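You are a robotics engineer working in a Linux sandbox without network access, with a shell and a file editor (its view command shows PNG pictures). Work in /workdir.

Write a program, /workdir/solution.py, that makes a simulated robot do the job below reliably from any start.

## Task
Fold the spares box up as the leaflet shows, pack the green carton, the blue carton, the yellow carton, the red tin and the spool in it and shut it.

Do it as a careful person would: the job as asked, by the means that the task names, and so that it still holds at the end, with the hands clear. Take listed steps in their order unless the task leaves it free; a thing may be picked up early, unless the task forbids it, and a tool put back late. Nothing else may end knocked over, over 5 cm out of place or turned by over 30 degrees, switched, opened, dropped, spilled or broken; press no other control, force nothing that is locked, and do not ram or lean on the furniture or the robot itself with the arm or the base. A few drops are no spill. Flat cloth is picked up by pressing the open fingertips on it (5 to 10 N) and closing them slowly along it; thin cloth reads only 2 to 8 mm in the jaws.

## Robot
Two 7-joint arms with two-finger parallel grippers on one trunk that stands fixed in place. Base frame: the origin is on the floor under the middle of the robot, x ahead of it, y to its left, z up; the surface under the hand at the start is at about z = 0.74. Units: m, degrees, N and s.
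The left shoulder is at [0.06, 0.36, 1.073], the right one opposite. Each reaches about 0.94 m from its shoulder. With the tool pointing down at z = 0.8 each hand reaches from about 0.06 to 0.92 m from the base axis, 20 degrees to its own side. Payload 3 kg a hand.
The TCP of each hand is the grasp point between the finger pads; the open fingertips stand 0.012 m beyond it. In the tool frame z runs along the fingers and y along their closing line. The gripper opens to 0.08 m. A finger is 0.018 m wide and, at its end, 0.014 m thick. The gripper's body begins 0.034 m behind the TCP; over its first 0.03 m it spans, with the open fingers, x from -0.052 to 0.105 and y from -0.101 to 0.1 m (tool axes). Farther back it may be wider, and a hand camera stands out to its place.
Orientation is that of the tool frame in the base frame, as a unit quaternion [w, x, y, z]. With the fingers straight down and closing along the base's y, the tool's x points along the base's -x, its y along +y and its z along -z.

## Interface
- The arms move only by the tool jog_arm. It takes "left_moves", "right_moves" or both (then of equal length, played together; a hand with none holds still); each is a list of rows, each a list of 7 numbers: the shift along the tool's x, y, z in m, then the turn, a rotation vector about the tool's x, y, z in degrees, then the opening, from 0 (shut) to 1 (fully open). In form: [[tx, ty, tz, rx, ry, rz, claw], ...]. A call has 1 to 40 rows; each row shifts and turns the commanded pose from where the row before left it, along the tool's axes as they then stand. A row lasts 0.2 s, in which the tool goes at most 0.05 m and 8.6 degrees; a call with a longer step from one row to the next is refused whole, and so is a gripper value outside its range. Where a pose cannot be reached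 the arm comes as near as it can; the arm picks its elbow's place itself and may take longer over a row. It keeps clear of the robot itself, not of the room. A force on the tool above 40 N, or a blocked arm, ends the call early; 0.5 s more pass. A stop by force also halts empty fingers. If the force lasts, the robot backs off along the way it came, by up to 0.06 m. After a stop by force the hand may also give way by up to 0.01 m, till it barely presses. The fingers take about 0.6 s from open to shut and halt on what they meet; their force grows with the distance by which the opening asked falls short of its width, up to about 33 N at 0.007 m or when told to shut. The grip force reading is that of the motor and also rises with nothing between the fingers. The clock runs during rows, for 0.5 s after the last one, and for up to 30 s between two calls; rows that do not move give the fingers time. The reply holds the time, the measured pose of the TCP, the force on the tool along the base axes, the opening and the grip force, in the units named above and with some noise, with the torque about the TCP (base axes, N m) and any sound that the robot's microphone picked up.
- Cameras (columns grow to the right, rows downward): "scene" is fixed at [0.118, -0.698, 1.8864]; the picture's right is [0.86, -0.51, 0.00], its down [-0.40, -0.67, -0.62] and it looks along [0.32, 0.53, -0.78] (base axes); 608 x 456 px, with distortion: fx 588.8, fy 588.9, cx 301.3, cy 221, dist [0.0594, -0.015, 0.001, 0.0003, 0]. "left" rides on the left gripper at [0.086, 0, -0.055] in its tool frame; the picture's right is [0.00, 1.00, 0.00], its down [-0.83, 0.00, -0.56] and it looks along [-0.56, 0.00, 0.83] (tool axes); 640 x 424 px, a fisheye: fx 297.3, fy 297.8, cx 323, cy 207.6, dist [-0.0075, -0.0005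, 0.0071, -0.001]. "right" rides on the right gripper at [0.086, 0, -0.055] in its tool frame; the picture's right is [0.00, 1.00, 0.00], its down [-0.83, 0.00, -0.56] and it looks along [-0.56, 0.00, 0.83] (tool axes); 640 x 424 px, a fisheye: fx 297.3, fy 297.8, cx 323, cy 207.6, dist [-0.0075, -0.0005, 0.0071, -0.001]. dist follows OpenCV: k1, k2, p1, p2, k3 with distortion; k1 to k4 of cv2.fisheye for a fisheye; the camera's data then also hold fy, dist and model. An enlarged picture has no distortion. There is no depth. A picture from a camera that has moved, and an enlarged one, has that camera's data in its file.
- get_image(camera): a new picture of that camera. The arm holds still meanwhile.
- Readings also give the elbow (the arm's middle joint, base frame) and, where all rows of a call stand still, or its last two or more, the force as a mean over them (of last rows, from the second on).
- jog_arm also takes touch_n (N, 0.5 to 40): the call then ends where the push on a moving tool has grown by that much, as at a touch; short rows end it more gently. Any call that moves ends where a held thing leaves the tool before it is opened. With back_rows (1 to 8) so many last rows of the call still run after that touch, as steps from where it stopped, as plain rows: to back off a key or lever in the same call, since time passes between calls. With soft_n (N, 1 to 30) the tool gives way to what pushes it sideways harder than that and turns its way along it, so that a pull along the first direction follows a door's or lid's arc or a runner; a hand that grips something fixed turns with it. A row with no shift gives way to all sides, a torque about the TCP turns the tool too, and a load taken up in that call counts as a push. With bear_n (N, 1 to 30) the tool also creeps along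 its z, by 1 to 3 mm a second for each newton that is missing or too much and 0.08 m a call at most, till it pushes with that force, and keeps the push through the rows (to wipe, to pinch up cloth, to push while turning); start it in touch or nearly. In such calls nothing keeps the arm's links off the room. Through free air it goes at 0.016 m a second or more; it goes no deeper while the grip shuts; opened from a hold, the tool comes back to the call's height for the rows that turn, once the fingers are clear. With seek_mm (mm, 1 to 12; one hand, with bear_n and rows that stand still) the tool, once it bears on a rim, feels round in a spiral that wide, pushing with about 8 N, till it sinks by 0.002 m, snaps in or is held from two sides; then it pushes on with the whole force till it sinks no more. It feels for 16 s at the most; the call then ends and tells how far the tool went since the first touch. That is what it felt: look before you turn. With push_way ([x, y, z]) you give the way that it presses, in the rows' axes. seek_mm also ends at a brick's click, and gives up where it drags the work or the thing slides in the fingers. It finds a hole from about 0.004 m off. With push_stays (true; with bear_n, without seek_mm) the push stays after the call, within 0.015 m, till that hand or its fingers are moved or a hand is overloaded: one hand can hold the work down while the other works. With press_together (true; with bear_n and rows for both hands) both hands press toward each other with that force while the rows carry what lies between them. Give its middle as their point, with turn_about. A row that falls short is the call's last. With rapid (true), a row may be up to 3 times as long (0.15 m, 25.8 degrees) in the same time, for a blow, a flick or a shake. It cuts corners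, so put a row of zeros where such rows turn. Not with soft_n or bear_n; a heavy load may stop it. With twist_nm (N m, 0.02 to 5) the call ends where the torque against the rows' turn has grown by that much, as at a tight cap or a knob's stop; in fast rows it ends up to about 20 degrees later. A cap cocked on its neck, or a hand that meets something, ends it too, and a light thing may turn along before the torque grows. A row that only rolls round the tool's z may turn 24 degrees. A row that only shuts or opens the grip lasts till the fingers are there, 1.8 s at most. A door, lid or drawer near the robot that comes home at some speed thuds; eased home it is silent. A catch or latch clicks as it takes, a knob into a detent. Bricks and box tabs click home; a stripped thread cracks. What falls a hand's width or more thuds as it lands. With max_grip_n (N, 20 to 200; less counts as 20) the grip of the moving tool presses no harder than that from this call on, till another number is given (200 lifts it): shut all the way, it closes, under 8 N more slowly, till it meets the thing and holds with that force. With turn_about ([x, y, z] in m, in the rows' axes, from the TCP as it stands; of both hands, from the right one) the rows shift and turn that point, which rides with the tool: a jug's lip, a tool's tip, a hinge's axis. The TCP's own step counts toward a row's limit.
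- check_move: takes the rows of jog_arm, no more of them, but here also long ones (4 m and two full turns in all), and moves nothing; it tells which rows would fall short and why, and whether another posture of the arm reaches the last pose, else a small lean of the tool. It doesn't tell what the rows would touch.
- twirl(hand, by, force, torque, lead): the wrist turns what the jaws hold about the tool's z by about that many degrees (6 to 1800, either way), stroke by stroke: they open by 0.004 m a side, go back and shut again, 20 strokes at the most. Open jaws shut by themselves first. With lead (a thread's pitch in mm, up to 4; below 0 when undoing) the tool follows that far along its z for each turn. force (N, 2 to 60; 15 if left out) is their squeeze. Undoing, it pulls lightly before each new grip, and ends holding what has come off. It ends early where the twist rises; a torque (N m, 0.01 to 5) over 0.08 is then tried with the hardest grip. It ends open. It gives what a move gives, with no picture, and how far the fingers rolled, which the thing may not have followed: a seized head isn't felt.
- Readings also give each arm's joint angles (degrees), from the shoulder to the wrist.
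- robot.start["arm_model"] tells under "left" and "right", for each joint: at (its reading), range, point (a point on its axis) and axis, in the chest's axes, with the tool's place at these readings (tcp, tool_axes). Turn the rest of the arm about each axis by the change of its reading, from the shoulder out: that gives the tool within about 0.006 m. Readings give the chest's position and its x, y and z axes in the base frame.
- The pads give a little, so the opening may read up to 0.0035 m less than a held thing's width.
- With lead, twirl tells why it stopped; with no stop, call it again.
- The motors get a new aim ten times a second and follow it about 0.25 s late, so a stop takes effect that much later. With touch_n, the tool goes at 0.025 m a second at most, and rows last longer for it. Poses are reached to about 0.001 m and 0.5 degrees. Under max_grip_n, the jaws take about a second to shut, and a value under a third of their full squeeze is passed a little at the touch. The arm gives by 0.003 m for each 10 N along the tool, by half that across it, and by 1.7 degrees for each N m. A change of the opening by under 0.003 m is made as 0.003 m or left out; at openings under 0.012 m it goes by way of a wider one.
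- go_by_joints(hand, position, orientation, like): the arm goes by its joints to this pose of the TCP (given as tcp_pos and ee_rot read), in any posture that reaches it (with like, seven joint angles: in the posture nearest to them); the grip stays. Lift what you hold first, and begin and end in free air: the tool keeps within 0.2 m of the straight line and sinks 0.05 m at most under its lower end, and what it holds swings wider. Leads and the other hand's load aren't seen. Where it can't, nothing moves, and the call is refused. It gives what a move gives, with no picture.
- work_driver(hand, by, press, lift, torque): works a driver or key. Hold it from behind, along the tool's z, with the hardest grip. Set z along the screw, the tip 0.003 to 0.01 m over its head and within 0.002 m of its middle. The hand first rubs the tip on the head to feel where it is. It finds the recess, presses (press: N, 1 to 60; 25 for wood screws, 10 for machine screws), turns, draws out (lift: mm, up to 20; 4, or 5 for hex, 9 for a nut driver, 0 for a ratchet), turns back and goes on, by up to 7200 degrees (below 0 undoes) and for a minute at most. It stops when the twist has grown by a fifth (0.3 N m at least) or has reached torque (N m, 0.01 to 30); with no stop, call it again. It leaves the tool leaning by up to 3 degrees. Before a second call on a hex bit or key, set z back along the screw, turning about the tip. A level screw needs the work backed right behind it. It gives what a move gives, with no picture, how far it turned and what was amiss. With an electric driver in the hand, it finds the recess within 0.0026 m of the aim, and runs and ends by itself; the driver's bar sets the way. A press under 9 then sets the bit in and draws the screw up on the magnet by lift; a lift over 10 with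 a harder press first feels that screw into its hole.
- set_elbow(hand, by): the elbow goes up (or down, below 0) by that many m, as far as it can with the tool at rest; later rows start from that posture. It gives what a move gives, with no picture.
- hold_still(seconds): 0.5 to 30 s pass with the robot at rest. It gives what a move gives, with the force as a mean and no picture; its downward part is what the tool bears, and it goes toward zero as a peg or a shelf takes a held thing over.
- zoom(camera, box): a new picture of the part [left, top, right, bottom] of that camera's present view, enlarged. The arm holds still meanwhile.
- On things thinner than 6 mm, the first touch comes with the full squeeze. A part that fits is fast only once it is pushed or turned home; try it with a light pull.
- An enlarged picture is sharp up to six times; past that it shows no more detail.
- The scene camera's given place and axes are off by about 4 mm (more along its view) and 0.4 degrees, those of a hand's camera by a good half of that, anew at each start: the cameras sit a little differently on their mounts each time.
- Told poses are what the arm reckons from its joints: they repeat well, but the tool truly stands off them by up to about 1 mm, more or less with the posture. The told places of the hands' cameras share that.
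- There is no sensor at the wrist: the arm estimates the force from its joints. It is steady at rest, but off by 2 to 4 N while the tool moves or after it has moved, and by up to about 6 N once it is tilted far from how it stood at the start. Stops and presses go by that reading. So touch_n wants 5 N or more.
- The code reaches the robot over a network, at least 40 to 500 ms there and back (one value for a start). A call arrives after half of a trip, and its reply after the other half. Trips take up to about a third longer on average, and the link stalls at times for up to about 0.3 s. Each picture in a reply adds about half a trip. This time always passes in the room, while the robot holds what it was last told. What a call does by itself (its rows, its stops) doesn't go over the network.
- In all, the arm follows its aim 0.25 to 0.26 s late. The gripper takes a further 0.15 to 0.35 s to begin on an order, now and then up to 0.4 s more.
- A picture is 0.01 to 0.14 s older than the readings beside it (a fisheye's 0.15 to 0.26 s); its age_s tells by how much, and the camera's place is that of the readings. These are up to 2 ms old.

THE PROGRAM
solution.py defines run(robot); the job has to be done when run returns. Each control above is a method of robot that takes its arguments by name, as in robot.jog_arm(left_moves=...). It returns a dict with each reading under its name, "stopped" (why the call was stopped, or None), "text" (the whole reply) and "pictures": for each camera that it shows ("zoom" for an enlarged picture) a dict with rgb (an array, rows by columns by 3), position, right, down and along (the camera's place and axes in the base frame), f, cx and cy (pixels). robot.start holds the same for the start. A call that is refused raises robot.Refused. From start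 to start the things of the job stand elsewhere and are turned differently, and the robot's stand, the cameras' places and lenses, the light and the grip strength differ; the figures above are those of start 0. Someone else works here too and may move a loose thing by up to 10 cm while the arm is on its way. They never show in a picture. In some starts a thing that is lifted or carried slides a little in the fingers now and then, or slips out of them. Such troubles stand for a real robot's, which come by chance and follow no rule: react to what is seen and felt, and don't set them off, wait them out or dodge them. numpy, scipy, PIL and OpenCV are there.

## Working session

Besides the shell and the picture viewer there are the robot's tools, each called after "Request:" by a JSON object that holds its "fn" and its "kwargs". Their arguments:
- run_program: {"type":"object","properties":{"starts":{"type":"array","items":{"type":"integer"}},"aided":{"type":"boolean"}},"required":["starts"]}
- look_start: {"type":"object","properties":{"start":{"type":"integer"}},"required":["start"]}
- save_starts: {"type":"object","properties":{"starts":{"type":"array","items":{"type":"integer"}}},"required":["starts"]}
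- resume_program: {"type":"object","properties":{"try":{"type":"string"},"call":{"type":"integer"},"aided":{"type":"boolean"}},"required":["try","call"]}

Start 0 reads:
t: 0.0
left_tcp_pos: [0.5432, 0.2819, 1.0309]
left_ee_rot: [0.0, -0.001, 1.0, 0.0]
left_contact_force: [0.0, 0.0, 0.0]
left_torque: [0.0, 0.0, 0.0]
left_finger_gap: 0.0801
left_grasp_force: 0.1
left_joint angles: [5.2, -7.2, 3.9, 133.1, 0.6, 54.0, 8.8]
left_elbow: [0.101, 0.3511, 1.397]
right_tcp_pos: [0.4779, -0.0818, 0.9964]
right_ee_rot: [-0.001, 0.001, 1.0, 0.0]
right_contact_force: [0.0, 0.0, 0.0]
right_torque: [0.0, 0.0, 0.0]
right_finger_gap: 0.0801
right_grasp_force: 0.0
right_joint angles: [29.1, -2.3, 4.5, 133.1, 0.3, 49.3, 33.5]
right_elbow: [0.118, -0.32, 1.392]
chest position: [0.0001, 0.0, 1.073]
chest axes: [[1.0, 0.0004, 0.0], [-0.0004, 1.0, 0.0], [0.0, 0.0, 1.0]]
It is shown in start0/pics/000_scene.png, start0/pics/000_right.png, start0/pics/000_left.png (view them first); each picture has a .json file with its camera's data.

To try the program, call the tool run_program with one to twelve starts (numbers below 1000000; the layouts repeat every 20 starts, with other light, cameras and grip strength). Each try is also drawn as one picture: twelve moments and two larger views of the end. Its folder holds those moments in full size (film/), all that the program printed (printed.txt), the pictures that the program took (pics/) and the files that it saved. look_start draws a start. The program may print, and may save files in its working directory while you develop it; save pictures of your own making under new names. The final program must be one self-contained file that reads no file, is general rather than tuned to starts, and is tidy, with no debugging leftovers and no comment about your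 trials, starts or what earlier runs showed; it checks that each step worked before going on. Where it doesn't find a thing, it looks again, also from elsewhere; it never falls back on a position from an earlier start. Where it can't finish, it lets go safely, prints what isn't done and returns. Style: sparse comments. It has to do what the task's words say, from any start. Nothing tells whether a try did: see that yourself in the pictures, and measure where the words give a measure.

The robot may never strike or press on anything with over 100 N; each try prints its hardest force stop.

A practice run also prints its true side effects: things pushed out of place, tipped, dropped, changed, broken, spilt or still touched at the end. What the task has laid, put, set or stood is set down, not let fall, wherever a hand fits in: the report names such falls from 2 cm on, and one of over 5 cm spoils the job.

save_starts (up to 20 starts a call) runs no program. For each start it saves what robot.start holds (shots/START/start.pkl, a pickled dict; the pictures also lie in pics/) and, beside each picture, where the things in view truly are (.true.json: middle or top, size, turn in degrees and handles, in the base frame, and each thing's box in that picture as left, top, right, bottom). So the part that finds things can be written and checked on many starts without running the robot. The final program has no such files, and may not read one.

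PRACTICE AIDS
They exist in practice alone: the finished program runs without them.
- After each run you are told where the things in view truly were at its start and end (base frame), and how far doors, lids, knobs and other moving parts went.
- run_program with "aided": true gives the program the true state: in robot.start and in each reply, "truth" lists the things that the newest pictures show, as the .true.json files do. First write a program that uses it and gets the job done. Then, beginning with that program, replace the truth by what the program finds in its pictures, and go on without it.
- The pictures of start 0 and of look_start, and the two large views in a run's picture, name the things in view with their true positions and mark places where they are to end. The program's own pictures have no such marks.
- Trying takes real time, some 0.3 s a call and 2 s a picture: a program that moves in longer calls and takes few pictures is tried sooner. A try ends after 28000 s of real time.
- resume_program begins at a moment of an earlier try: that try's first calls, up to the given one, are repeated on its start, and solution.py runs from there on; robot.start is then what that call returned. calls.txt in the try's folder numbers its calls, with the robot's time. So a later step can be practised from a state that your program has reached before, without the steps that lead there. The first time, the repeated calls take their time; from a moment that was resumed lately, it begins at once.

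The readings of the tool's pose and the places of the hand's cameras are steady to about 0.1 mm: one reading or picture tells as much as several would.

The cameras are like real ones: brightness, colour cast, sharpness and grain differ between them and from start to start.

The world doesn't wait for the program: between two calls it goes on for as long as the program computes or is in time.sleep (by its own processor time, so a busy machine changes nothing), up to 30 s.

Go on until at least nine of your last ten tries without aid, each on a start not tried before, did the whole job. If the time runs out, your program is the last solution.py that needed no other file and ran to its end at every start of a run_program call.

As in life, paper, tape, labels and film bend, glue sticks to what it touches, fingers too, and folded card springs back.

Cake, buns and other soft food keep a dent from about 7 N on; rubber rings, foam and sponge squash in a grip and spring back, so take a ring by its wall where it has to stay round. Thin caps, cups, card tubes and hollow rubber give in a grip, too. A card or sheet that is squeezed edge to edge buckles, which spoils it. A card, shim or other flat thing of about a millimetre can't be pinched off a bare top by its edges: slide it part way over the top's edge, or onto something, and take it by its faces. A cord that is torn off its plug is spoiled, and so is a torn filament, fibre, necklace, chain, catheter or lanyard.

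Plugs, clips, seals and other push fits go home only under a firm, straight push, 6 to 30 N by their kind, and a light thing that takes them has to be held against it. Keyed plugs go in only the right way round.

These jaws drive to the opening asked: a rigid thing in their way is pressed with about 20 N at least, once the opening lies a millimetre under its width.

```bash
cd /workdir; ls -laR . | head -50; cat start0/pics/*.json; nproc; free -g; python3 -c "import cv2, scipy, numpy; print(cv2.__version__, scipy.__version__, numpy.__version__)"
```

```text
.:
total 16
drwxr-xr-x  4 agent agent 4096 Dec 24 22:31 .
drwxr-xr-x 22 root  root  4096 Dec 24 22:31 ..
drwxr-xr-x  2 agent agent 4096 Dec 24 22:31 pics
drwxr-xr-x  3 agent agent 4096 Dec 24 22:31 start0

./pics:
total 8
drwxr-xr-x 2 agent agent 4096 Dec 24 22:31 .
drwxr-xr-x 4 agent agent 4096 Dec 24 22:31 ..

./start0:
total 12
drwxr-xr-x 3 agent agent 4096 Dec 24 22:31 .
drwxr-xr-x 4 agent agent 4096 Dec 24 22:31 ..
drwxr-xr-x 2 agent agent 4096 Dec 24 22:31 pics

./start0/pics:
total 1244
drwxr-xr-x 2 agent agent   4096 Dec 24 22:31 .
drwxr-xr-x 3 agent agent   4096 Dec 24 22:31 ..
-rw-r--r-- 1 agent agent    270 Jan  1  1970 000_left.json
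-rw-r--r-- 1 agent agent 408327 Jan  1  1970 000_left.png
-rw-r--r-- 1 agent agent    273 Jan  1  1970 000_right.json
-rw-r--r-- 1 agent agent 373473 Jan  1  1970 000_right.png
-rw-r--r-- 1 agent agent    273 Jan  1  1970 000_scene.json
-rw-r--r-- 1 agent agent 465721 Jan  1  1970 000_scene.png
{"position": [0.4573, 0.2826, 1.0856], "right": [-0.0001, 1.0, -0.0001], "down": [0.8272, 0.0001, 0.5618], "along": [0.5618, 0.0, -0.8272], "f": 297.3, "cx": 323.0, "cy": 207.6, "fy": 297.8, "dist": [-0.0075, -0.0005, 0.0071, -0.001], "model": "fisheye", "age_s": 0.219}{"position": [0.3926, -0.081, 1.0504], "right": [0.0021, 1.0, -0.0005], "down": [0.8282, -0.0014, 0.5603], "along": [0.5603, -0.0016, -0.8282], "f": 297.3, "cx": 323.0, "cy": 207.6, "fy": 297.8, "dist": [-0.0075, -0.0005, 0.0071, -0.001], "model": "fisheye", "age_s": 0.18}{"position": [0.118, -0.698, 1.8864], "right": [0.8574, -0.5146, 0.0], "down": [-0.4028, -0.6712, -0.6223], "along": [0.3202, 0.5335, -0.7828], "f": 588.8, "cx": 301.3, "cy": 221.0, "fy": 588.9, "dist": [0.0594, -0.015, 0.001, 0.0003, 0], "model": "radial", "age_s": 0.095}2
               total        used        free      shared  buff/cache   available
Mem:               3           0           3           0           0           3
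Swap:              0           0           0
4.12.0 1.16.1 2.3.5
```

View /workdir/start0/pics/000_scene.png

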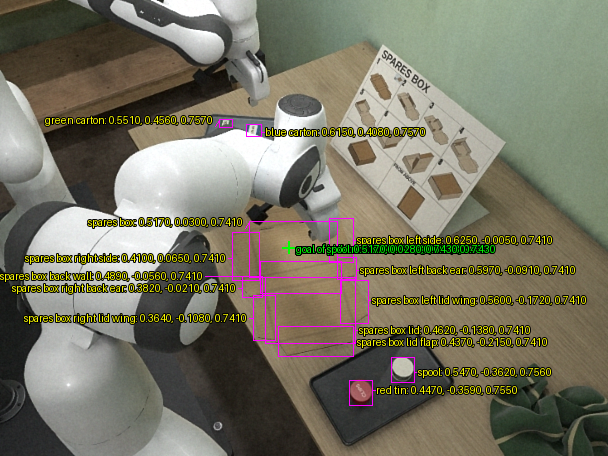

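View /workdir/start0/pics/000_right.png

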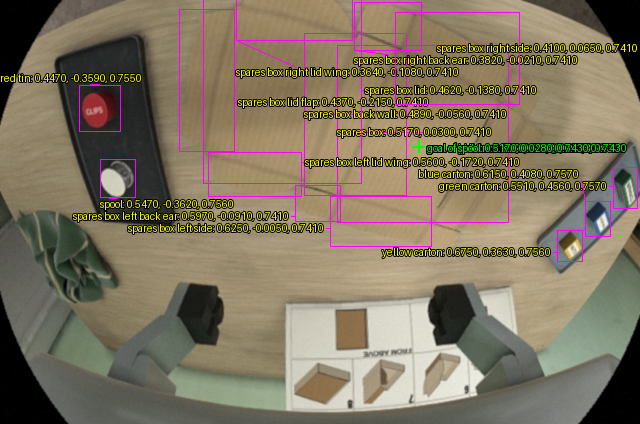

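View /workdir/start0/pics/000_left.png

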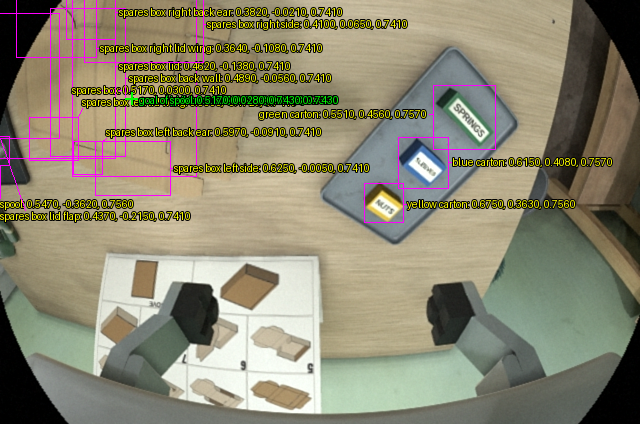

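Request:
{"fn": "save_starts", "kwargs": {"starts": [0,1,2,3,4,5,6,7,8,9,10,11,12,13,14,15,16,17,18,19]}}

```text
shots/0: start.pkl, pics/000_scene.true.json, pics/000_right.true.json, pics/000_left.true.json
shots/1: start.pkl, pics/000_scene.true.json, pics/000_right.true.json, pics/000_left.true.json
shots/2: start.pkl, pics/000_scene.true.json, pics/000_right.true.json, pics/000_left.true.json
shots/3: start.pkl, pics/000_scene.true.json, pics/000_right.true.json, pics/000_left.true.json
shots/4: start.pkl, pics/000_scene.true.json, pics/000_right.true.json, pics/000_left.true.json
shots/5: start.pkl, pics/000_scene.true.json, pics/000_right.true.json, pics/000_left.true.json
shots/6: start.pkl, pics/000_scene.true.json, pics/000_right.true.json, pics/000_left.true.json
shots/7: start.pkl, pics/000_scene.true.json, pics/000_right.true.json, pics/000_left.true.json
shots/8: start.pkl, pics/000_scene.true.json, pics/000_right.true.json, pics/000_left.true.json
shots/9: start.pkl, pics/000_scene.true.json, pics/000_right.true.json, pics/000_left.true.json
shots/10: start.pkl, pics/000_scene.true.json, pics/000_right.true.json, pics/000_left.true.json
shots/11: start.pkl, pics/000_scene.true.json, pics/000_right.true.json, pics/000_left.true.json
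shots/12: start.pkl, pics/000_scene.true.json, pics/000_right.true.json, pics/000_left.true.json
shots/13: start.pkl, pics/000_scene.true.json, pics/000_right.true.json, pics/000_left.true.json
shots/14: start.pkl, pics/000_scene.true.json, pics/000_right.true.json, pics/000_left.true.json
shots/15: start.pkl, pics/000_scene.true.json, pics/000_right.true.json, pics/000_left.true.json
shots/16: start.pkl, pics/000_scene.true.json, pics/000_right.true.json, pics/000_left.true.json
shots/17: start.pkl, pics/000_scene.true.json, pics/000_right.true.json, pics/000_left.true.json
shots/18: start.pkl, pics/000_scene.true.json, pics/000_right.true.json, pics/000_left.true.json
shots/19: start.pkl, pics/000_scene.true.json, pics/000_right.true.json, pics/000_left.true.json
```

```bash
cd /workdir; ls -R shots/0; cat shots/0/pics/000_scene.true.json; echo; cat shots/0/pics/000_right.true.json; python3 -c "
import pickle
s=pickle.load(open('shots/0/start.pkl','rb'))
for k,v in s.items():
    if k!='pictures': print(k, v)
for k,v in s['pictures'].items():
    print(k,{a:(b if a!='rgb' else b.shape) for a,b in v.items()})
"
```

```text
shots/0:
pics
start.pkl

shots/0/pics:
000_left.json
000_left.png
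000_left.true.json
000_right.json
000_right.png
000_right.true.json
000_scene.json
000_scene.png
000_scene.true.json
{"time_s": 0.0, "things": [{"name": "spares box", "centre": [0.517, 0.03, 0.741], "size": [0.183, 0.138, 0.003], "yaw": 162.0, "tilt": 0, "foot_top_z": [0.74, 0.743], "box": [249, 221, 337, 277]}, {"name": "green carton", "centre": [0.551, 0.456, 0.757], "size": [0.075, 0.028, 0.026], "yaw": 53.0, "tilt": 0, "foot_top_z": [0.744, 0.77], "box": [219, 119, 232, 127]}, {"name": "spares box inside", "top": [0.517, 0.028, 0.743], "size": [0.156, 0.101], "yaw": 162.0}, {"name": "blue carton", "centre": [0.615, 0.408, 0.757], "size": [0.048, 0.036, 0.026], "yaw": 53.0, "tilt": 0, "foot_top_z": [0.744, 0.77], "box": [246, 124, 261, 136]}, {"name": "yellow carton", "centre": [0.675, 0.363, 0.756], "size": [0.04, 0.032, 0.024], "yaw": 53.0, "tilt": 0, "foot_top_z": [0.744, 0.768]}, {"name": "red tin", "centre": [0.447, -0.359, 0.755], "size": [0.044, 0.044, 0.022], "yaw": 88.0, "tilt": 0, "foot_top_z": [0.744, 0.766], "box": [349, 380, 372, 405]}, {"name": "spool", "centre": [0.547, -0.362, 0.756], "size": [0.042, 0.042, 0.024], "yaw": 88.0, "tilt": 0, "foot_top_z": [0.744, 0.768], "box": [391, 357, 414, 382]}, {"name": "spares box back wall", "centre": [0.489, -0.056, 0.741], "moves": "turns", "axis": [-0.95, 0.31, 0.0], "pivot": [0.496, -0.036, 0.741], "now": -0.0, "shut_open": [90.0, 0.0], "box": [260, 261, 341, 293]}, {"name": "spares box lid", "centre": [0.462, -0.138, 0.741], "moves": "turns", "axis": [-0.95, 0.31, 0.0], "pivot": [0.482, -0.077, 0.741], "now": -0.0, "shut_open": [90.0, 0.0], "box": [265, 277, 355, 343]}, {"name": "spares box right back ear", "centre": [0.382, -0.021, 0.741], "handles": [[0.38, -0.039, 0.741]], "moves": "turns", "axis": [-0.95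, 0.31, 0.0], "pivot": [0.389, 0.003, 0.741], "now": 0.0, "shut_open": [90.0, 0.0], "box": [242, 276, 262, 297]}, {"name": "spares box right lid wing", "centre": [0.364, -0.108, 0.741], "handles": [[0.35, -0.114, 0.741]], "moves": "turns", "axis": [0.31, 0.95, 0.0], "pivot": [0.38, -0.111, 0.741], "now": 0.0, "shut_open": [90.0, 0.0], "box": [253, 295, 275, 340]}, {"name": "spares box left back ear", "centre": [0.597, -0.091, 0.741], "handles": [[0.583, -0.105, 0.741]], "moves": "turns", "axis": [-0.95, 0.31, 0.0], "pivot": [0.605, -0.068, 0.741], "now": 0.0, "shut_open": [90.0, 0.0], "box": [337, 257, 356, 279]}, {"name": "spares box left lid wing", "centre": [0.56, -0.172, 0.741], "handles": [[0.567, -0.185, 0.741]], "moves": "turns", "axis": [-0.31, -0.95, 0.0], "pivot": [0.545, -0.165, 0.741], "now": 0.0, "shut_open": [90.0, 0.0], "box": [340, 280, 368, 323]}, {"name": "spares box lid flap", "centre": [0.437, -0.215, 0.741], "handles": [[0.434, -0.224, 0.741]], "moves": "turns", "axis": [-0.95, 0.31, 0.0], "pivot": [0.443, -0.198, 0.741], "now": 0.0, "shut_open": [90.0, 0.0], "box": [278, 326, 353, 356]}, {"name": "spares box right side", "centre": [0.41, 0.065, 0.741], "moves": "turns", "axis": [0.31, 0.95, 0.0], "pivot": [0.43, 0.058, 0.741], "now": 0.0, "shut_open": [90.0, 0.0], "box": [232, 232, 259, 280]}, {"name": "spares box left side", "centre": [0.625, -0.005, 0.741], "moves": "turns", "axis": [-0.31, -0.95, 0.0], "pivot": [0.604, 0.001, 0.741], "now": 0.0, "shut_open": [90.0, 0.0], "box": [329, 218, 353, 262]}]}
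{"time_s": 0.0, "things": [{"name": "spares box", "centre": [0.517, 0.03, 0.741], "size": [0.183, 0.138, 0.003], "yaw": 162.0, "tilt": 0, "foot_top_z": [0.74, 0.743], "box": [337, 45, 508, 222]}, {"name": "green carton", "centre": [0.551, 0.456, 0.757], "size": [0.075, 0.028, 0.026], "yaw": 53.0, "tilt": 0, "foot_top_z": [0.744, 0.77], "box": [613, 167, 637, 208]}, {"name": "spares box inside", "top": [0.517, 0.028, 0.743], "size": [0.156, 0.101], "yaw": 162.0}, {"name": "blue carton", "centre": [0.615, 0.408, 0.757], "size": [0.048, 0.036, 0.026], "yaw": 53.0, "tilt": 0, "foot_top_z": [0.744, 0.77], "box": [585, 201, 610, 236]}, {"name": "yellow carton", "centre": [0.675, 0.363, 0.756], "size": [0.04, 0.032, 0.024], "yaw": 53.0, "tilt": 0, "foot_top_z": [0.744, 0.768], "box": [557, 230, 582, 261]}, {"name": "red tin", "centre": [0.447, -0.359, 0.755], "size": [0.044, 0.044, 0.022], "yaw": 88.0, "tilt": 0, "foot_top_z": [0.744, 0.766], "box": [79, 85, 120, 131]}, {"name": "spool", "centre": [0.547, -0.362, 0.756], "size": [0.042, 0.042, 0.024], "yaw": 88.0, "tilt": 0, "foot_top_z": [0.744, 0.768], "box": [100, 159, 135, 197]}, {"name": "spares box back wall", "centre": [0.489, -0.056, 0.741], "moves": "turns", "axis": [-0.95, 0.31, 0.0], "pivot": [0.496, -0.036, 0.741], "now": -0.0, "shut_open": [90.0, 0.0], "box": [304, 33, 406, 195]}, {"name": "spares box lid", "centre": [0.462, -0.138, 0.741], "moves": "turns", "axis": [-0.95, 0.31, 0.0], "pivot": [0.482, -0.077, 0.741], "now": -0.0, "shut_open": [90.0, 0.0], "box": [203, -1, 361, 183]}, {"name": "spares box right back ear", "centre": [0.382, -0.021, 0.741], "handles": [[0.38, -0.039, 0.741]], "moves": "turns", "axis": [-0.95, 0.31, 0.0], "pivot": [0.389, 0.003, 0.741], "now": 0.0, "shut_open": [90.0, 0.0], "box": [354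, 2, 421, 50]}, {"name": "spares box right lid wing", "centre": [0.364, -0.108, 0.741], "handles": [[0.35, -0.114, 0.741]], "moves": "turns", "axis": [0.31, 0.95, 0.0], "pivot": [0.38, -0.111, 0.741], "now": 0.0, "shut_open": [90.0, 0.0], "box": [236, -25, 352, 40]}, {"name": "spares box left back ear", "centre": [0.597, -0.091, 0.741], "handles": [[0.583, -0.105, 0.741]], "moves": "turns", "axis": [-0.95, 0.31, 0.0], "pivot": [0.605, -0.068, 0.741], "now": 0.0, "shut_open": [90.0, 0.0], "box": [295, 185, 340, 221]}, {"name": "spares box left lid wing", "centre": [0.56, -0.172, 0.741], "handles": [[0.567, -0.185, 0.741]], "moves": "turns", "axis": [-0.31, -0.95, 0.0], "pivot": [0.545, -0.165, 0.741], "now": 0.0, "shut_open": [90.0, 0.0], "box": [208, 152, 301, 196]}, {"name": "spares box lid flap", "centre": [0.437, -0.215, 0.741], "handles": [[0.434, -0.224, 0.741]], "moves": "turns", "axis": [-0.95, 0.31, 0.0], "pivot": [0.443, -0.198, 0.741], "now": 0.0, "shut_open": [90.0, 0.0], "box": [179, 9, 234, 151]}, {"name": "spares box right side", "centre": [0.41, 0.065, 0.741], "moves": "turns", "axis": [0.31, 0.95, 0.0], "pivot": [0.43, 0.058, 0.741], "now": 0.0, "shut_open": [90.0, 0.0], "box": [395, 12, 519, 104]}, {"name": "spares box left side", "centre": [0.625, -0.005, 0.741], "moves": "turns", "axis": [-0.31, -0.95, 0.0], "pivot": [0.604, 0.001, 0.741], "now": 0.0, "shut_open": [90.0, 0.0], "box": [330, 196, 431, 246]}]}stopped None
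text t: 0.0
left_tcp_pos: [0.5432, 0.2819, 1.0309]
left_ee_rot: [0.0, -0.001, 1.0, 0.0]
left_contact_force: [0.0, 0.0, 0.0]
left_torque: [0.0, 0.0, 0.0]
left_finger_gap: 0.0801
left_grasp_force: 0.1
left_joint angles: [5.2, -7.2, 3.9, 133.1, 0.6, 54.0, 8.8]
left_elbow: [0.101, 0.3511, 1.397]
right_tcp_pos: [0.4779, -0.0818, 0.9964]
right_ee_rot: [-0.001, 0.001, 1.0, 0.0]
right_contact_force: [0.0, 0.0, 0.0]
right_torque: [0.0, 0.0, 0.0]
right_finger_gap: 0.0801
right_grasp_force: 0.0
right_joint angles: [29.1, -2.3, 4.5, 133.1, 0.3, 49.3, 33.5]
right_elbow: [0.118, -0.32, 1.392]
chest position: [0.0001, 0.0, 1.073]
chest axes: [[1.0, 0.0004, 0.0], [-0.0004, 1.0, 0.0], [0.0, 0.0, 1.0]]
t 0.0
left_tcp_pos [0.5432, 0.2819, 1.0309]
left_ee_rot [0.0, -0.001, 1.0, 0.0]
left_contact_force [0.0, 0.0, 0.0]
left_torque [0.0, 0.0, 0.0]
left_finger_gap 0.0801
left_grasp_force 0.1
left_joint angles [5.2, -7.2, 3.9, 133.1, 0.6, 54.0, 8.8]
left_elbow [0.101, 0.3511, 1.397]
right_tcp_pos [0.4779, -0.0818, 0.9964]
right_ee_rot [-0.001, 0.001, 1.0, 0.0]
right_contact_force [0.0, 0.0, 0.0]
right_torque [0.0, 0.0, 0.0]
right_finger_gap 0.0801
right_grasp_force 0.0
right_joint angles [29.1, -2.3, 4.5, 133.1, 0.3, 49.3, 33.5]
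right_elbow [0.118, -0.32, 1.392]
chest position [0.0001, 0.0, 1.073]
chest axes [[1.0, 0.0004, 0.0], [-0.0004, 1.0, 0.0], [0.0, 0.0, 1.0]]
arm_model {'left': {'at': [5.23, -7.17, 3.9, 133.15, 0.62, 54.04, 8.78], 'range': [[-164.0, 164.0], [-99.0, 99.0], [-164.0, 164.0], [6.0, 174.0], [-164.0, 164.0], [-33.0, 179.0], [-209.0, 119.0]], 'point': [[0.06, 0.36, 0.0], [0.06, 0.36, 0.0], [0.0207, 0.3636, 0.3135], [0.1015, 0.3506, 0.3238], [0.4564, 0.2951, 0.1649], [0.4564, 0.2951, 0.1649], [0.5433, 0.2817, 0.0578]], 'axis': [[0.0, 0.0, -1.0], [0.0912, 0.9958, 0.0], [0.1243, -0.0114, -0.9922], [0.1581, 0.9874, 0.0085], [-0.7997, 0.123, 0.5877], [0.1518, 0.9884, -0.0003], [0.0005, 0.0002, 1.0]], 'slides': [False, False, False, False, False, False, False], 'tcp': [0.5433, 0.2817, -0.0422], 'tool_axes': [[-1.0, -0.0007, 0.0005], [-0.0007, 1.0, -0.0002], [-0.0005, -0.0002, -1.0]]}, 'right': {'at': [29.15, -2.3, 4.45, 133.07, 0.3, 49.35, 33.5], 'range': [[-164.0, 164.0], [-99.0, 99.0], [-164.0, 164.0], [6.0, 174.0], [-164.0, 164.0], [-33.0, 179.0], [-209.0, 119.0]], 'point': [[0.06, -0.36, 0.0], [0.06, -0.36, 0.0], [0.0489, -0.3662, 0.3157], [0.1176, -0.3205, 0.319], [0.405, -0.1303, 0.1307], [0.405, -0.1303, 0.1307], [0.4782, -0.0819, 0.0235]], 'axis': [[0.0, 0.0, 1.0], [-0.4871, 0.8734, 0.0], [-0.035, -0.0195, 0.9992], [-0.5533, 0.8329, -0.0031], [0.6318, 0.4173, -0.6532], [-0.5505, 0.8348, 0.0008], [-0.0023, -0.0005, -1.0]], 'slides': [False, False, False, False, False, False, False], 'tcp': [0.478, -0.082, -0.0765], 'tool_axes': [[-1.0, 0.0016, 0.0023], [0.0016, 1.0, -0.0005], [-0.0023, -0.0005, -1.0]]}}
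scene {'position': array([ 0.118 , -0.698 ,  1.8864]), 'right': array([ 0.8574, -0.5146,  0.    ]), 'down': array([-0.4028, -0.6712, -0.6223]), 'along': array([ 0.3202,  0.5335, -0.7828]), 'f': 588.8, 'cx': 301.3, 'cy': 221.0, 'fy': 588.9, 'dist': array([ 0.0594, -0.015 ,  0.001 ,  0.0003,  0.    ]), 'model': 'radial', 'age_s': 0.095, 'rgb': (456, 608, 3)}
right {'position': array([ 0.3926, -0.081 ,  1.0504]), 'right': array([ 2.1e-03,  1.0e+00, -5.0e-04]), 'down': array([ 0.8282, -0.0014,  0.5603]), 'along': array([ 0.5603, -0.0016, -0.8282]), 'f': 297.3, 'cx': 323.0, 'cy': 207.6, 'fy': 297.8, 'dist': array([-0.0075, -0.0005,  0.0071, -0.001 ]), 'model': 'fisheye', 'age_s': 0.18, 'rgb': (424, 640, 3)}
left {'position': array([0.4573, 0.2826, 1.0856]), 'right': array([-1.e-04,  1.e+00, -1.e-04]), 'down': array([8.272e-01, 1.000e-04, 5.618e-01]), 'along': array([ 0.5618,  0.    , -0.8272]), 'f': 297.3, 'cx': 323.0, 'cy': 207.6, 'fy': 297.8, 'dist': array([-0.0075, -0.0005,  0.0071, -0.001 ]), 'model': 'fisheye', 'age_s': 0.219, 'rgb': (424, 640, 3)}
```

```bash
cd /workdir; mkdir -p tmp; python3 -c "
import cv2, numpy as np
for k in range(2):
    ims=[cv2.imread(f'shots/{i}/pics/000_scene.png') for i in range(k*10,k*10+10)]
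    ims+= [np.zeros_like(ims[0])]*2
    m=np.vstack([np.hstack(ims[r*3:r*3+3]) for r in range(4)])
    cv2.imwrite(f'tmp/scenes{k}.png',m)
"
```

```text
(no output)
```

View /workdir/tmp/scenes0.png

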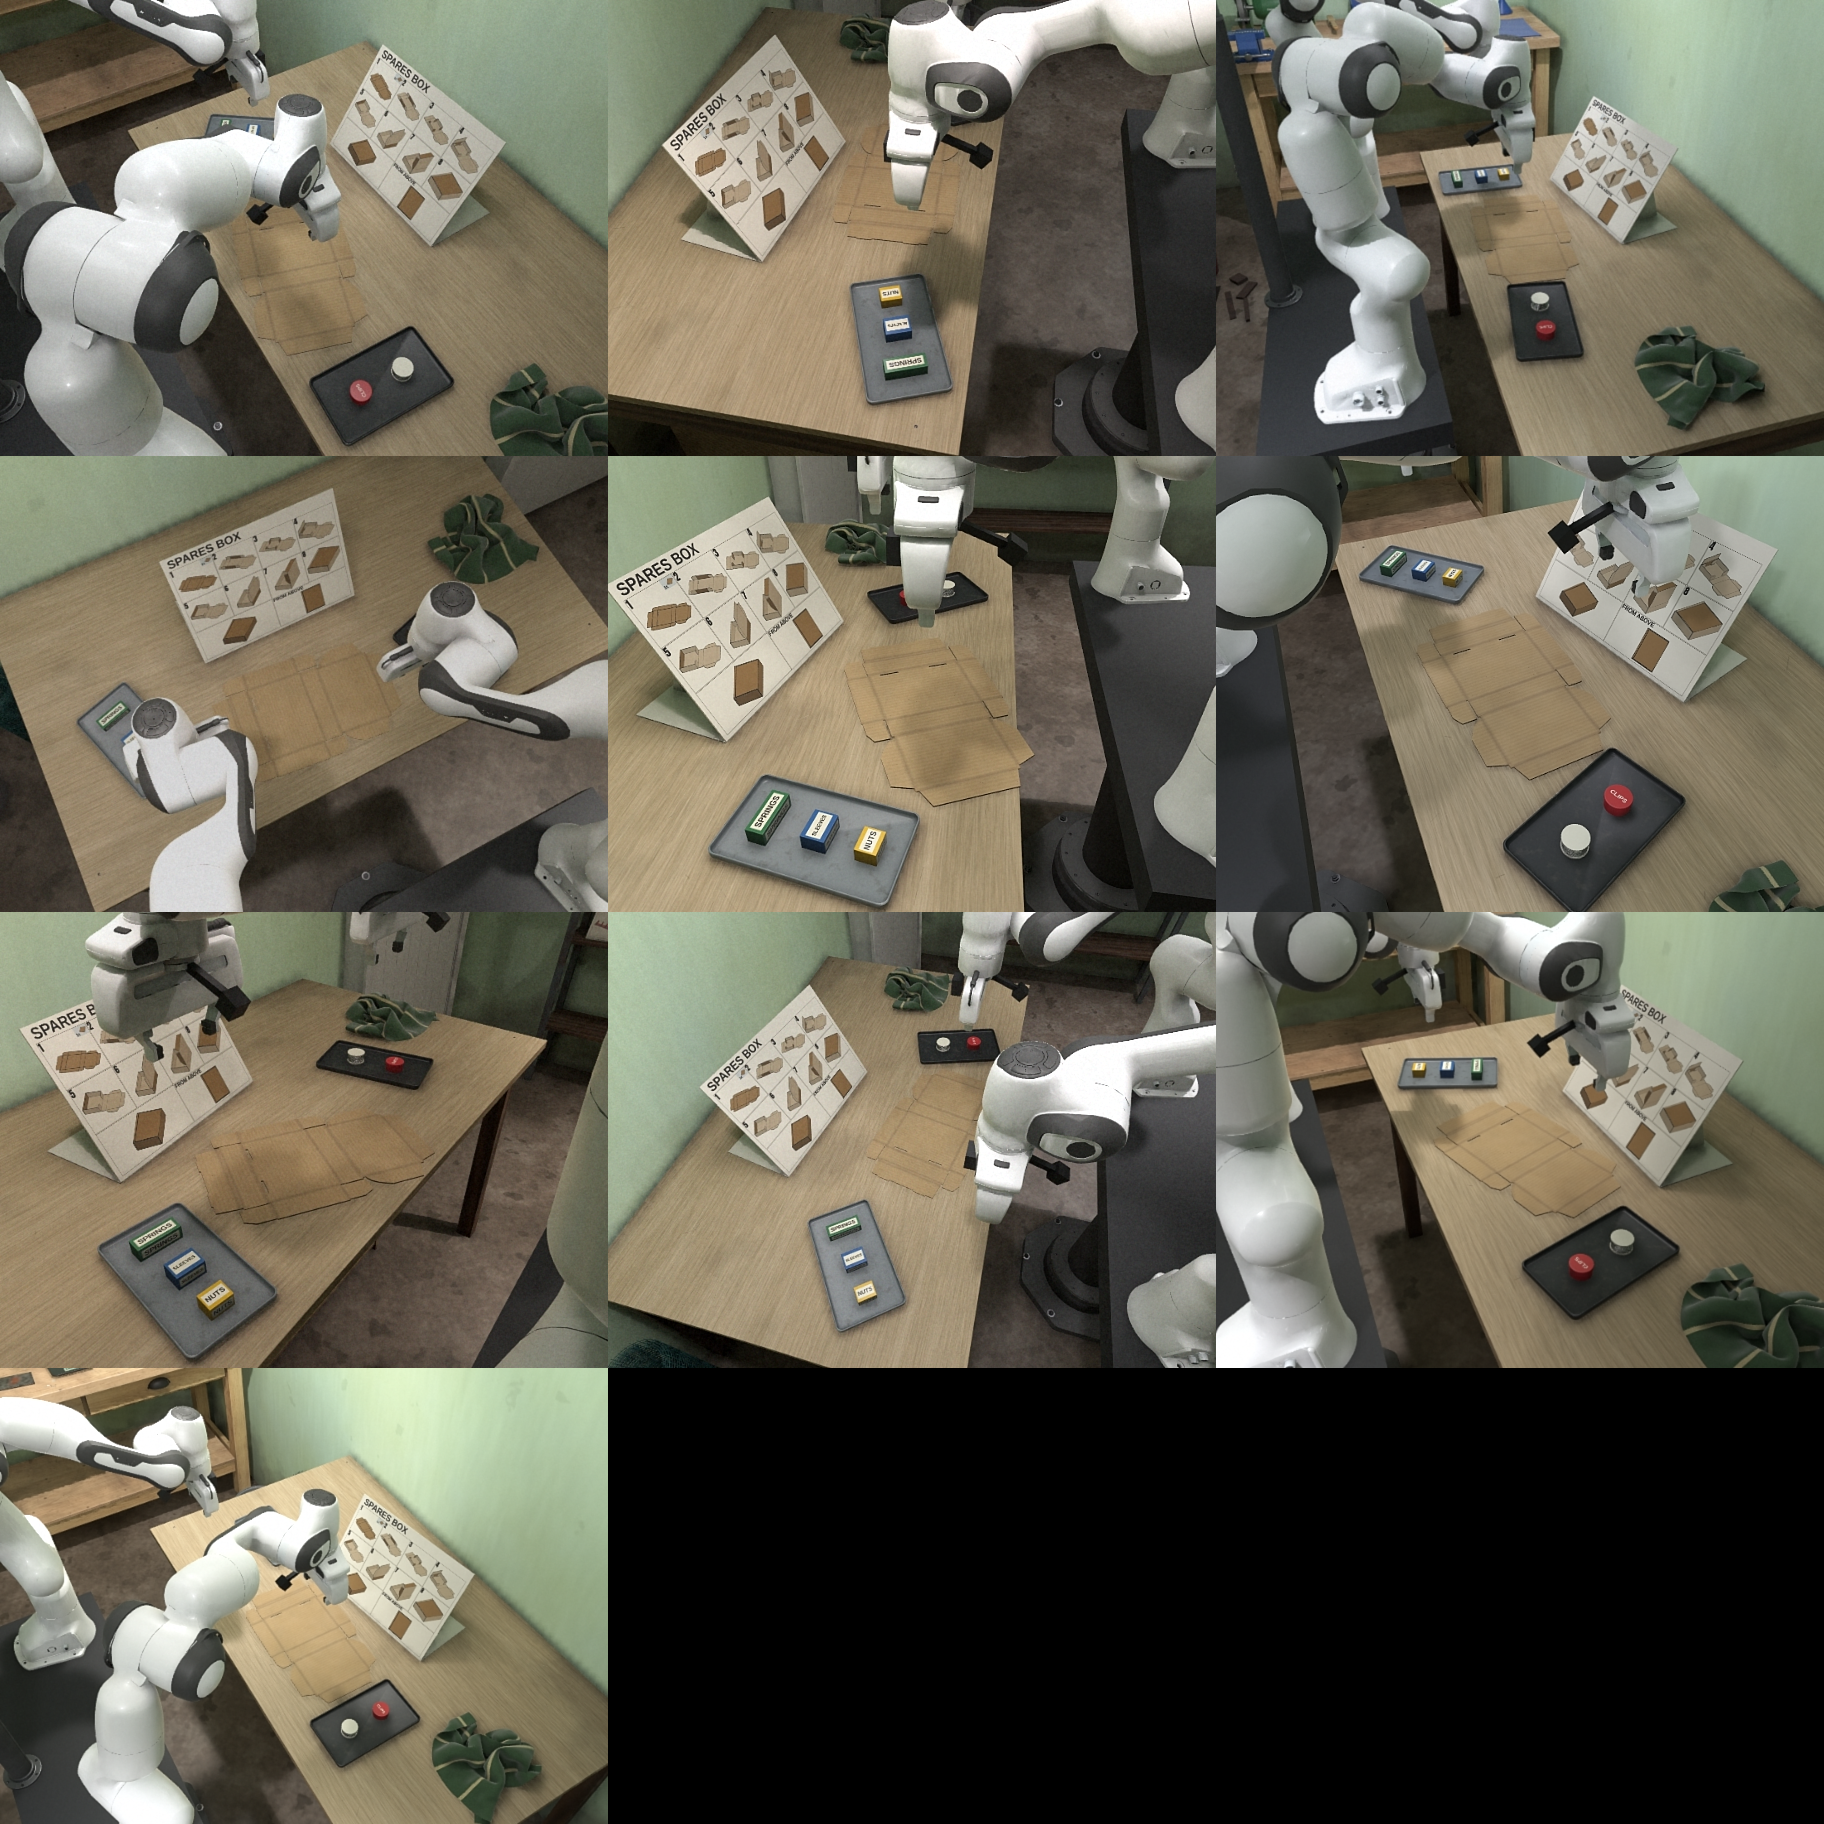

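```bash
cd /workdir; python3 -c "
import json,glob
for i in range(20):
    th={}
    for c in ['scene','left','right']:
        for t in json.load(open(f'shots/{i}/pics/000_{c}.true.json'))['things']:
            th[t['name']]=t
    b=th['spares box']
    print(i,'box',b['centre'],b['size'],b['yaw'],th['spares box inside']['size'], 'lid',th.get('spares box lid',{}).get('centre'), len(th))
    print('    ',[(n[:5],th[n]['centre'][:2],th[n]['yaw']) for n in th if not n.startswith('spares')])
    if i in (1,2,3): print([(n,th[n]['size']) for n in th if not n.startswith('spares')])
"
```

```text
0 box [0.517, 0.03, 0.741] [0.183, 0.138, 0.003] 162.0 [0.156, 0.101] lid [0.462, -0.138, 0.741] 16
     [('green', [0.551, 0.456], 53.0), ('blue ', [0.615, 0.408], 53.0), ('yello', [0.675, 0.363], 53.0), ('red t', [0.447, -0.359], 88.0), ('spool', [0.547, -0.362], 88.0)]
1 box [0.69, -0.071, 0.741] [0.183, 0.138, 0.003] -178.0 [0.156, 0.101] lid [0.697, -0.247, 0.741] 16
     [('green', [0.586, 0.389], 21.0), ('blue ', [0.615, 0.315], 21.0), ('yello', [0.643, 0.245], 21.0), ('red t', [0.635, -0.52], -149.0), ('spool', [0.583, -0.434], -149.0), ('black', [0.609, -0.477], -149.0), ('grey ', [0.613, 0.319], 21.0)]
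[('green carton', [0.075, 0.028, 0.026]), ('blue carton', [0.048, 0.036, 0.026]), ('yellow carton', [0.04, 0.032, 0.024]), ('red tin', [0.044, 0.044, 0.022]), ('spool', [0.042, 0.042, 0.024]), ('black spares tray', [0.15, 0.26, 0.014]), ('grey spares tray', [0.15, 0.26, 0.014])]
2 box [0.486, 0.154, 0.741] [0.183, 0.138, 0.003] 174.0 [0.156, 0.101] lid [0.468, -0.022, 0.741] 16
     [('green', [0.359, 0.45], 86.0), ('blue ', [0.439, 0.445], 86.0), ('yello', [0.514, 0.44], 86.0), ('red t', [0.413, -0.313], 170.0), ('spool', [0.431, -0.214], 170.0), ('grey ', [0.434, 0.445], 86.0)]
[('green carton', [0.075, 0.028, 0.026]), ('blue carton', [0.048, 0.036, 0.026]), ('yellow carton', [0.04, 0.032, 0.024]), ('red tin', [0.044, 0.044, 0.022]), ('spool', [0.042, 0.042, 0.024]), ('grey spares tray', [0.15, 0.26, 0.014])]
3 box [0.635, 0.059, 0.741] [0.183, 0.138, 0.003] 173.0 [0.156, 0.101] lid [0.613, -0.116, 0.741] 16
     [('green', [0.817, 0.425], -73.0), ('blue ', [0.74, 0.402], -73.0), ('yello', [0.669, 0.38], -73.0), ('red t', [0.641, -0.362], -73.0), ('spool', [0.545, -0.391], -73.0), ('grey ', [0.745, 0.403], -73.0), ('black', [0.593, -0.377], -73.0)]
[('green carton', [0.075, 0.028, 0.026]), ('blue carton', [0.048, 0.036, 0.026]), ('yellow carton', [0.04, 0.032, 0.024]), ('red tin', [0.044, 0.044, 0.022]), ('spool', [0.042, 0.042, 0.024]), ('grey spares tray', [0.15, 0.26, 0.014]), ('black spares tray', [0.15, 0.26, 0.014])]
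4 box [0.5, 0.116, 0.741] [0.183, 0.138, 0.003] 24.0 [0.156, 0.101] lid [0.428, 0.277, 0.741] 16
     [('green', [0.682, 0.457], -101.0), ('blue ', [0.604, 0.472], -101.0), ('yello', [0.53, 0.486], -101.0), ('red t', [0.571, -0.208], -57.0), ('spool', [0.487, -0.263], -57.0)]
5 box [0.562, 0.105, 0.741] [0.183, 0.138, 0.003] -176.0 [0.156, 0.101] lid [0.576, -0.07, 0.741] 16
     [('green', [0.45, 0.51], 46.0), ('blue ', [0.508, 0.455], 46.0), ('yello', [0.563, 0.403], 46.0), ('red t', [0.621, -0.268], -67.0), ('spool', [0.529, -0.307], -67.0), ('grey ', [0.505, 0.458], 46.0)]
6 box [0.597, -0.031, 0.741] [0.183, 0.138, 0.003] 148.0 [0.156, 0.101] lid [0.504, -0.18, 0.741] 16
     [('green', [0.631, 0.254], -99.0), ('blue ', [0.552, 0.267], -99.0), ('yello', [0.478, 0.28], -99.0), ('red t', [0.62, -0.474], 101.0), ('spool', [0.718, -0.455], 101.0), ('grey ', [0.557, 0.267], -99.0)]
7 box [0.625, 0.047, 0.741] [0.183, 0.138, 0.003] 169.0 [0.156, 0.101] lid [0.593, -0.126, 0.741] 16
     [('green', [0.748, 0.356], -142.0), ('blue ', [0.699, 0.419], -142.0), ('yello', [0.653, 0.478], -142.0), ('red t', [0.571, -0.362], 109.0), ('spool', [0.666, -0.33], 109.0)]
8 box [0.547, 0.023, 0.741] [0.183, 0.138, 0.003] -160.0 [0.156, 0.101] lid [0.606, -0.143, 0.741] 16
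     [('green', [0.585, 0.343], -111.0), ('blue ', [0.51, 0.372], -111.0), ('yello', [0.44, 0.4], -111.0), ('red t', [0.521, -0.39], 104.0), ('spool', [0.618, -0.365], 104.0), ('grey ', [0.515, 0.371], -111.0)]
9 box [0.661, 0.051, 0.741] [0.183, 0.138, 0.003] 179.0 [0.156, 0.101] lid [0.658, -0.126, 0.741] 16
     [('green', [0.774, 0.349], -175.0), ('blue ', [0.767, 0.429], -175.0), ('yello', [0.761, 0.504], -175.0), ('red t', [0.688, -0.319], -89.0), ('spool', [0.588, -0.321], -89.0)]
10 box [0.493, 0.06, 0.741] [0.183, 0.138, 0.003] -176.0 [0.156, 0.101] lid [0.506, -0.116, 0.741] 16
     [('green', [0.513, 0.329], 101.0), ('blue ', [0.592, 0.344], 101.0), ('yello', [0.665, 0.359], 101.0), ('red t', [0.542, -0.342], -91.0), ('spool', [0.442, -0.341], -91.0), ('black', [0.492, -0.341], -91.0), ('grey ', [0.587, 0.343], 101.0)]
11 box [0.587, 0.018, 0.741] [0.183, 0.138, 0.003] -175.0 [0.156, 0.101] lid [0.602, -0.157, 0.741] 16
     [('green', [0.71, 0.314], -164.0), ('blue ', [0.688, 0.391], -164.0), ('yello', [0.667, 0.463], -164.0), ('red t', [0.663, -0.366], 84.0), ('spool', [0.762, -0.376], 84.0), ('grey ', [0.689, 0.386], -164.0)]
12 box [0.567, 0.047, 0.741] [0.183, 0.138, 0.003] 158.0 [0.156, 0.101] lid [0.502, -0.117, 0.741] 16
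     [('green', [0.601, 0.489], 21.0), ('blue ', [0.63, 0.415], 21.0), ('yello', [0.656, 0.344], 21.0), ('red t', [0.444, -0.305], -6.0), ('spool', [0.435, -0.405], -6.0)]
13 box [0.438, 0.039, 0.741] [0.183, 0.138, 0.003] 173.0 [0.156, 0.101] lid [0.417, -0.135, 0.741] 16
     [('green', [0.6, 0.333], -159.0), ('blue ', [0.572, 0.408], -159.0), ('yello', [0.545, 0.478], -159.0), ('red t', [0.608, -0.343], -89.0), ('spool', [0.508, -0.345], -89.0), ('grey ', [0.574, 0.403], -159.0)]
14 box [0.552, 0.031, 0.741] [0.183, 0.138, 0.003] -176.0 [0.156, 0.101] lid [0.565, -0.145, 0.741] 16
     [('green', [0.607, 0.334], 175.0), ('blue ', [0.615, 0.414], 175.0), ('yello', [0.621, 0.489], 175.0), ('red t', [0.495, -0.45], 170.0), ('spool', [0.513, -0.351], 170.0), ('grey ', [0.614, 0.409], 175.0)]
15 box [0.591, 0.008, 0.741] [0.183, 0.138, 0.003] 154.0 [0.156, 0.101] lid [0.514, -0.15, 0.741] 16
     [('green', [0.607, 0.412], 93.0), ('blue ', [0.687, 0.416], 93.0), ('yello', [0.762, 0.42], 93.0), ('red t', [0.498, -0.405], 95.0), ('spool', [0.597, -0.396], 95.0), ('grey ', [0.682, 0.416], 93.0)]
16 box [0.488, 0.143, 0.741] [0.183, 0.138, 0.003] -173.0 [0.156, 0.101] lid [0.511, -0.032, 0.741] 16
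     [('green', [0.415, 0.556], 47.0), ('blue ', [0.473, 0.501], 47.0), ('yello', [0.528, 0.45], 47.0), ('red t', [0.479, -0.349], -166.0), ('spool', [0.455, -0.251], -166.0), ('grey ', [0.47, 0.505], 47.0)]
17 box [0.598, 0.043, 0.741] [0.183, 0.138, 0.003] -152.0 [0.156, 0.101] lid [0.68, -0.113, 0.741] 16
     [('green', [0.48, 0.425], 83.0), ('blue ', [0.56, 0.415], 83.0), ('yello', [0.634, 0.406], 83.0), ('red t', [0.521, -0.348], -3.0), ('spool', [0.516, -0.447], -3.0), ('grey ', [0.555, 0.416], 83.0)]
18 box [0.594, 0.059, 0.741] [0.183, 0.138, 0.003] 152.0 [0.156, 0.101] lid [0.511, -0.097, 0.741] 16
     [('green', [0.54, 0.38], 174.0), ('blue ', [0.548, 0.46], 174.0), ('yello', [0.555, 0.535], 174.0), ('red t', [0.629, -0.329], -108.0), ('spool', [0.534, -0.298], -108.0), ('black', [0.581, -0.314], -108.0), ('grey ', [0.547, 0.455], 174.0)]
19 box [0.566, -0.016, 0.741] [0.183, 0.138, 0.003] 155.0 [0.156, 0.101] lid [0.49, -0.176, 0.741] 16
     [('green', [0.506, 0.414], 39.0), ('blue ', [0.557, 0.352], 39.0), ('yello', [0.604, 0.294], 39.0), ('red t', [0.456, -0.37], -11.0), ('spool', [0.437, -0.469], -11.0)]
```

```bash
cd /workdir; cat > solution.py <<'EOF'
import numpy as np, cv2
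from scipy.spatial.transform import Rotation as Rot

def save(name, pic):
    cv2.imwrite(name + '.png', cv2.cvtColor(pic['rgb'], cv2.COLOR_RGB2BGR))

def run(robot):
    r = robot.zoom(camera='scene', box=[0, 30, 245, 295])
    save('leaf_all', r['pictures']['zoom'])
    print({k: (v if k != 'rgb' else v.shape) for k, v in r['pictures']['zoom'].items()})
    for i, b in enumerate([[20,100,120,200],[80,70,180,170],[130,50,230,150],[50,150,150,250],[110,110,210,210],[100,180,200,280]]):
        r = robot.zoom(camera='scene', box=b)
        save(f'leaf_{i}', r['pictures']['zoom'])
    r = robot.zoom(camera='scene', box=[230, 170, 440, 360])
    save('blank', r['pictures']['zoom'])
    print(r['text'])
    r = robot.jog_arm(left_moves=[[0,0,0,0,0,0,0]]*5)
    print(r.keys(), r['pictures'].keys(), r['text'])
EOF
```

```text
(no output)
```

Request:
{"fn": "run_program", "kwargs": {"starts": [4], "aided": true}}

```text
start 4: the program ran to its end; ended at 6 s after 9 calls; force stops 0; side effects: none; picture: runs/002_start4/film.png
truly, at the start (base frame, m): spares box middle [0.5, 0.116, 0.741], turned 24.0 degrees; green carton middle [0.682, 0.457, 0.757], turned -101.0 degrees; spares box inside top [0.499, 0.118, 0.743], turned 24.0 degrees; blue carton middle [0.604, 0.472, 0.757], turned -101.0 degrees; yellow carton middle [0.53, 0.486, 0.756], turned -101.0 degrees; red tin middle [0.571, -0.208, 0.755], turned -57.0 degrees; spool middle [0.487, -0.263, 0.756], turned -57.0 degrees; spares box inner wall middle [0.557, -0.012, 0.741], turned to -0.0 degrees (shut 90.0, open 0.0); spares box wall top middle [0.547, 0.011, 0.741], turned to -0.0 degrees (shut 90.0, open 0.0); spares box right lid wing middle [0.521, 0.322, 0.741], turned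 to 0.0 degrees (shut 90.0, open 0.0); spares box lid middle [0.428, 0.277, 0.741], turned to -0.0 degrees (shut 90.0, open 0.0); spares box front wall middle [0.537, 0.033, 0.741], turned to -0.0 degrees (shut 90.0, open 0.0); spares box lid flap middle [0.395, 0.352, 0.741], turned to 0.0 degrees (shut 90.0, open 0.0); spares box right front ear middle [0.641, 0.077, 0.741], turned to -0.0 degrees (shut 90.0, open 0.0); spares box right back ear middle [0.566, 0.245, 0.741], turned to 0.0 degrees (shut 90.0, open 0.0); spares box back wall middle [0.463, 0.199, 0.741], turned to -0.0 degrees (shut 90.0, open 0.0)
truly, at the end (base frame, m): spares box middle [0.5, 0.116, 0.741], turned 24.0 degrees; green carton middle [0.682, 0.457, 0.757], turned -101.0 degrees; spares box inside top [0.499, 0.118, 0.743], turned 24.0 degrees; blue carton middle [0.604, 0.472, 0.757], turned -101.0 degrees; yellow carton middle [0.53, 0.486, 0.756], turned -101.0 degrees; red tin middle [0.571, -0.208, 0.755], turned -57.0 degrees; spool middle [0.487, -0.263, 0.756], turned -57.0 degrees; spares box inner wall middle [0.557, -0.012, 0.741], turned to -0.0 degrees (shut 90.0, open 0.0); spares box wall top middle [0.547, 0.011, 0.741], turned to -0.0 degrees (shut 90.0, open 0.0); spares box right lid wing middle [0.521, 0.322, 0.741], turned to 0.0 degrees (shut 90.0, open 0.0); spares box lid middle [0.428, 0.277, 0.741], turned to -0.0 degrees (shut 90.0, open 0.0); spares box front wall middle [0.537, 0.033, 0.741], turned to -0.0 degrees (shut 90.0, open 0.0); spares box lid flap middle [0.395, 0.352, 0.741], turned to 0.0 degrees (shut 90.0, open 0.0); spares box right front ear middle [0.641, 0.077, 0.741], turned to -0.0 degrees (shut 90.0, open 0.0); spares box right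 back ear middle [0.566, 0.245, 0.741], turned to 0.0 degrees (shut 90.0, open 0.0); spares box back wall middle [0.463, 0.199, 0.741], turned to -0.0 degrees (shut 90.0, open 0.0)
truly, parts that move: spares box inner wall turns from 90 (shut) to 0 (open) degrees: -0 at the start, -0 to -0 on the way, -0 at the end; spares box wall top turns from 90 (shut) to 0 (open) degrees: -0 at the start, -0 to -0 on the way, -0 at the end; spares box right lid wing turns from 90 (shut) to 0 (open) degrees: 0 at the start, 0 to 0 on the way, 0 at the end; spares box lid turns from 90 (shut) to 0 (open) degrees: -0 at the start, -0 to -0 on the way, -0 at the end; spares box front wall turns from 90 (shut) to 0 (open) degrees: -0 at the start, -0 to -0 on the way, -0 at the end; spares box lid flap turns from 90 (shut) to 0 (open) degrees: 0 at the start, 0 to 0 on the way, 0 at the end; spares box right front ear turns from 90 (shut) to 0 (open) degrees: -0 at the start, -0 to -0 on the way, -0 at the end; spares box right back ear turns from 90 (shut) to 0 (open) degrees: 0 at the start, 0 to 0 on the way, 0 at the end
{'position': array([0.4165, 0.9337, 1.3883]), 'right': array([-0.9921, -0.1258,  0.    ]), 'down': array([-0.0755,  0.5955, -0.7998]), 'along': array([ 0.1006, -0.7934, -0.6003]), 'f': 947.4, 'cx': 540.7, 'cy': 327.1, 'age_s': 0.034, 'rgb': (454, 608, 3)}
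2.40 times; it has an f, cx and cy of its own
dict_keys(['stopped', 'text', 't', 'left_tcp_pos', 'left_ee_rot', 'left_contact_force', 'left_mean force', 'left_torque', 'left_finger_gap', 'left_grasp_force', 'left_joint angles', 'left_elbow', 'right_tcp_pos', 'right_ee_rot', 'right_contact_force', 'right_mean force', 'right_torque', 'right_finger_gap', 'right_grasp_force', 'right_joint angles', 'right_elbow', "left joints allow a turn about the tool's z of", 'chest position', 'chest axes', 'truth', 'pictures']) dict_keys([]) t: 6.1
left_tcp_pos: [0.47, 0.3327, 1.0598]
left_ee_rot: [0.0, 0.0, 1.0, 0.0]
left_contact_force: [-0.1, 0.0, -0.1]
left_mean force: [-0.02, -0.05, -0.02]
left_torque: [0.0, 0.0, 0.0]
left_finger_gap: 0.0
left_grasp_force: 14.5
left_joint angles: [2.3, -23.1, 1.5, 144.4, 0.7, 58.6, 3.3]
left_elbow: [0.0121, 0.3601, 1.396]
right_tcp_pos: [0.5949, -0.0178, 1.0587]
right_ee_rot: [0.0, 0.0, 1.0, 0.0]
right_contact_force: [0.0, 0.0, 0.0]
right_mean force: [-0.03, 0.02, 0.02]
right_torque: [0.01, -0.01, 0.0]
right_finger_gap: 0.0802
right_grasp_force: 0.1
right_joint angles: [28.4, 15.7, 4.7, 99.7, -1.4, 64.7, 33.5]
right_elbow: [0.202, -0.276, 1.3551]
left joints allow a turn about the tool's z of: [260.0, -160.0]
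chest position: [-0.0, 0.0, 1.073]
chest axes: [[1.0, 0.0, 0.0], [0.0, 1.0, 0.0], [0.0, 0.0, 1.0]]
```

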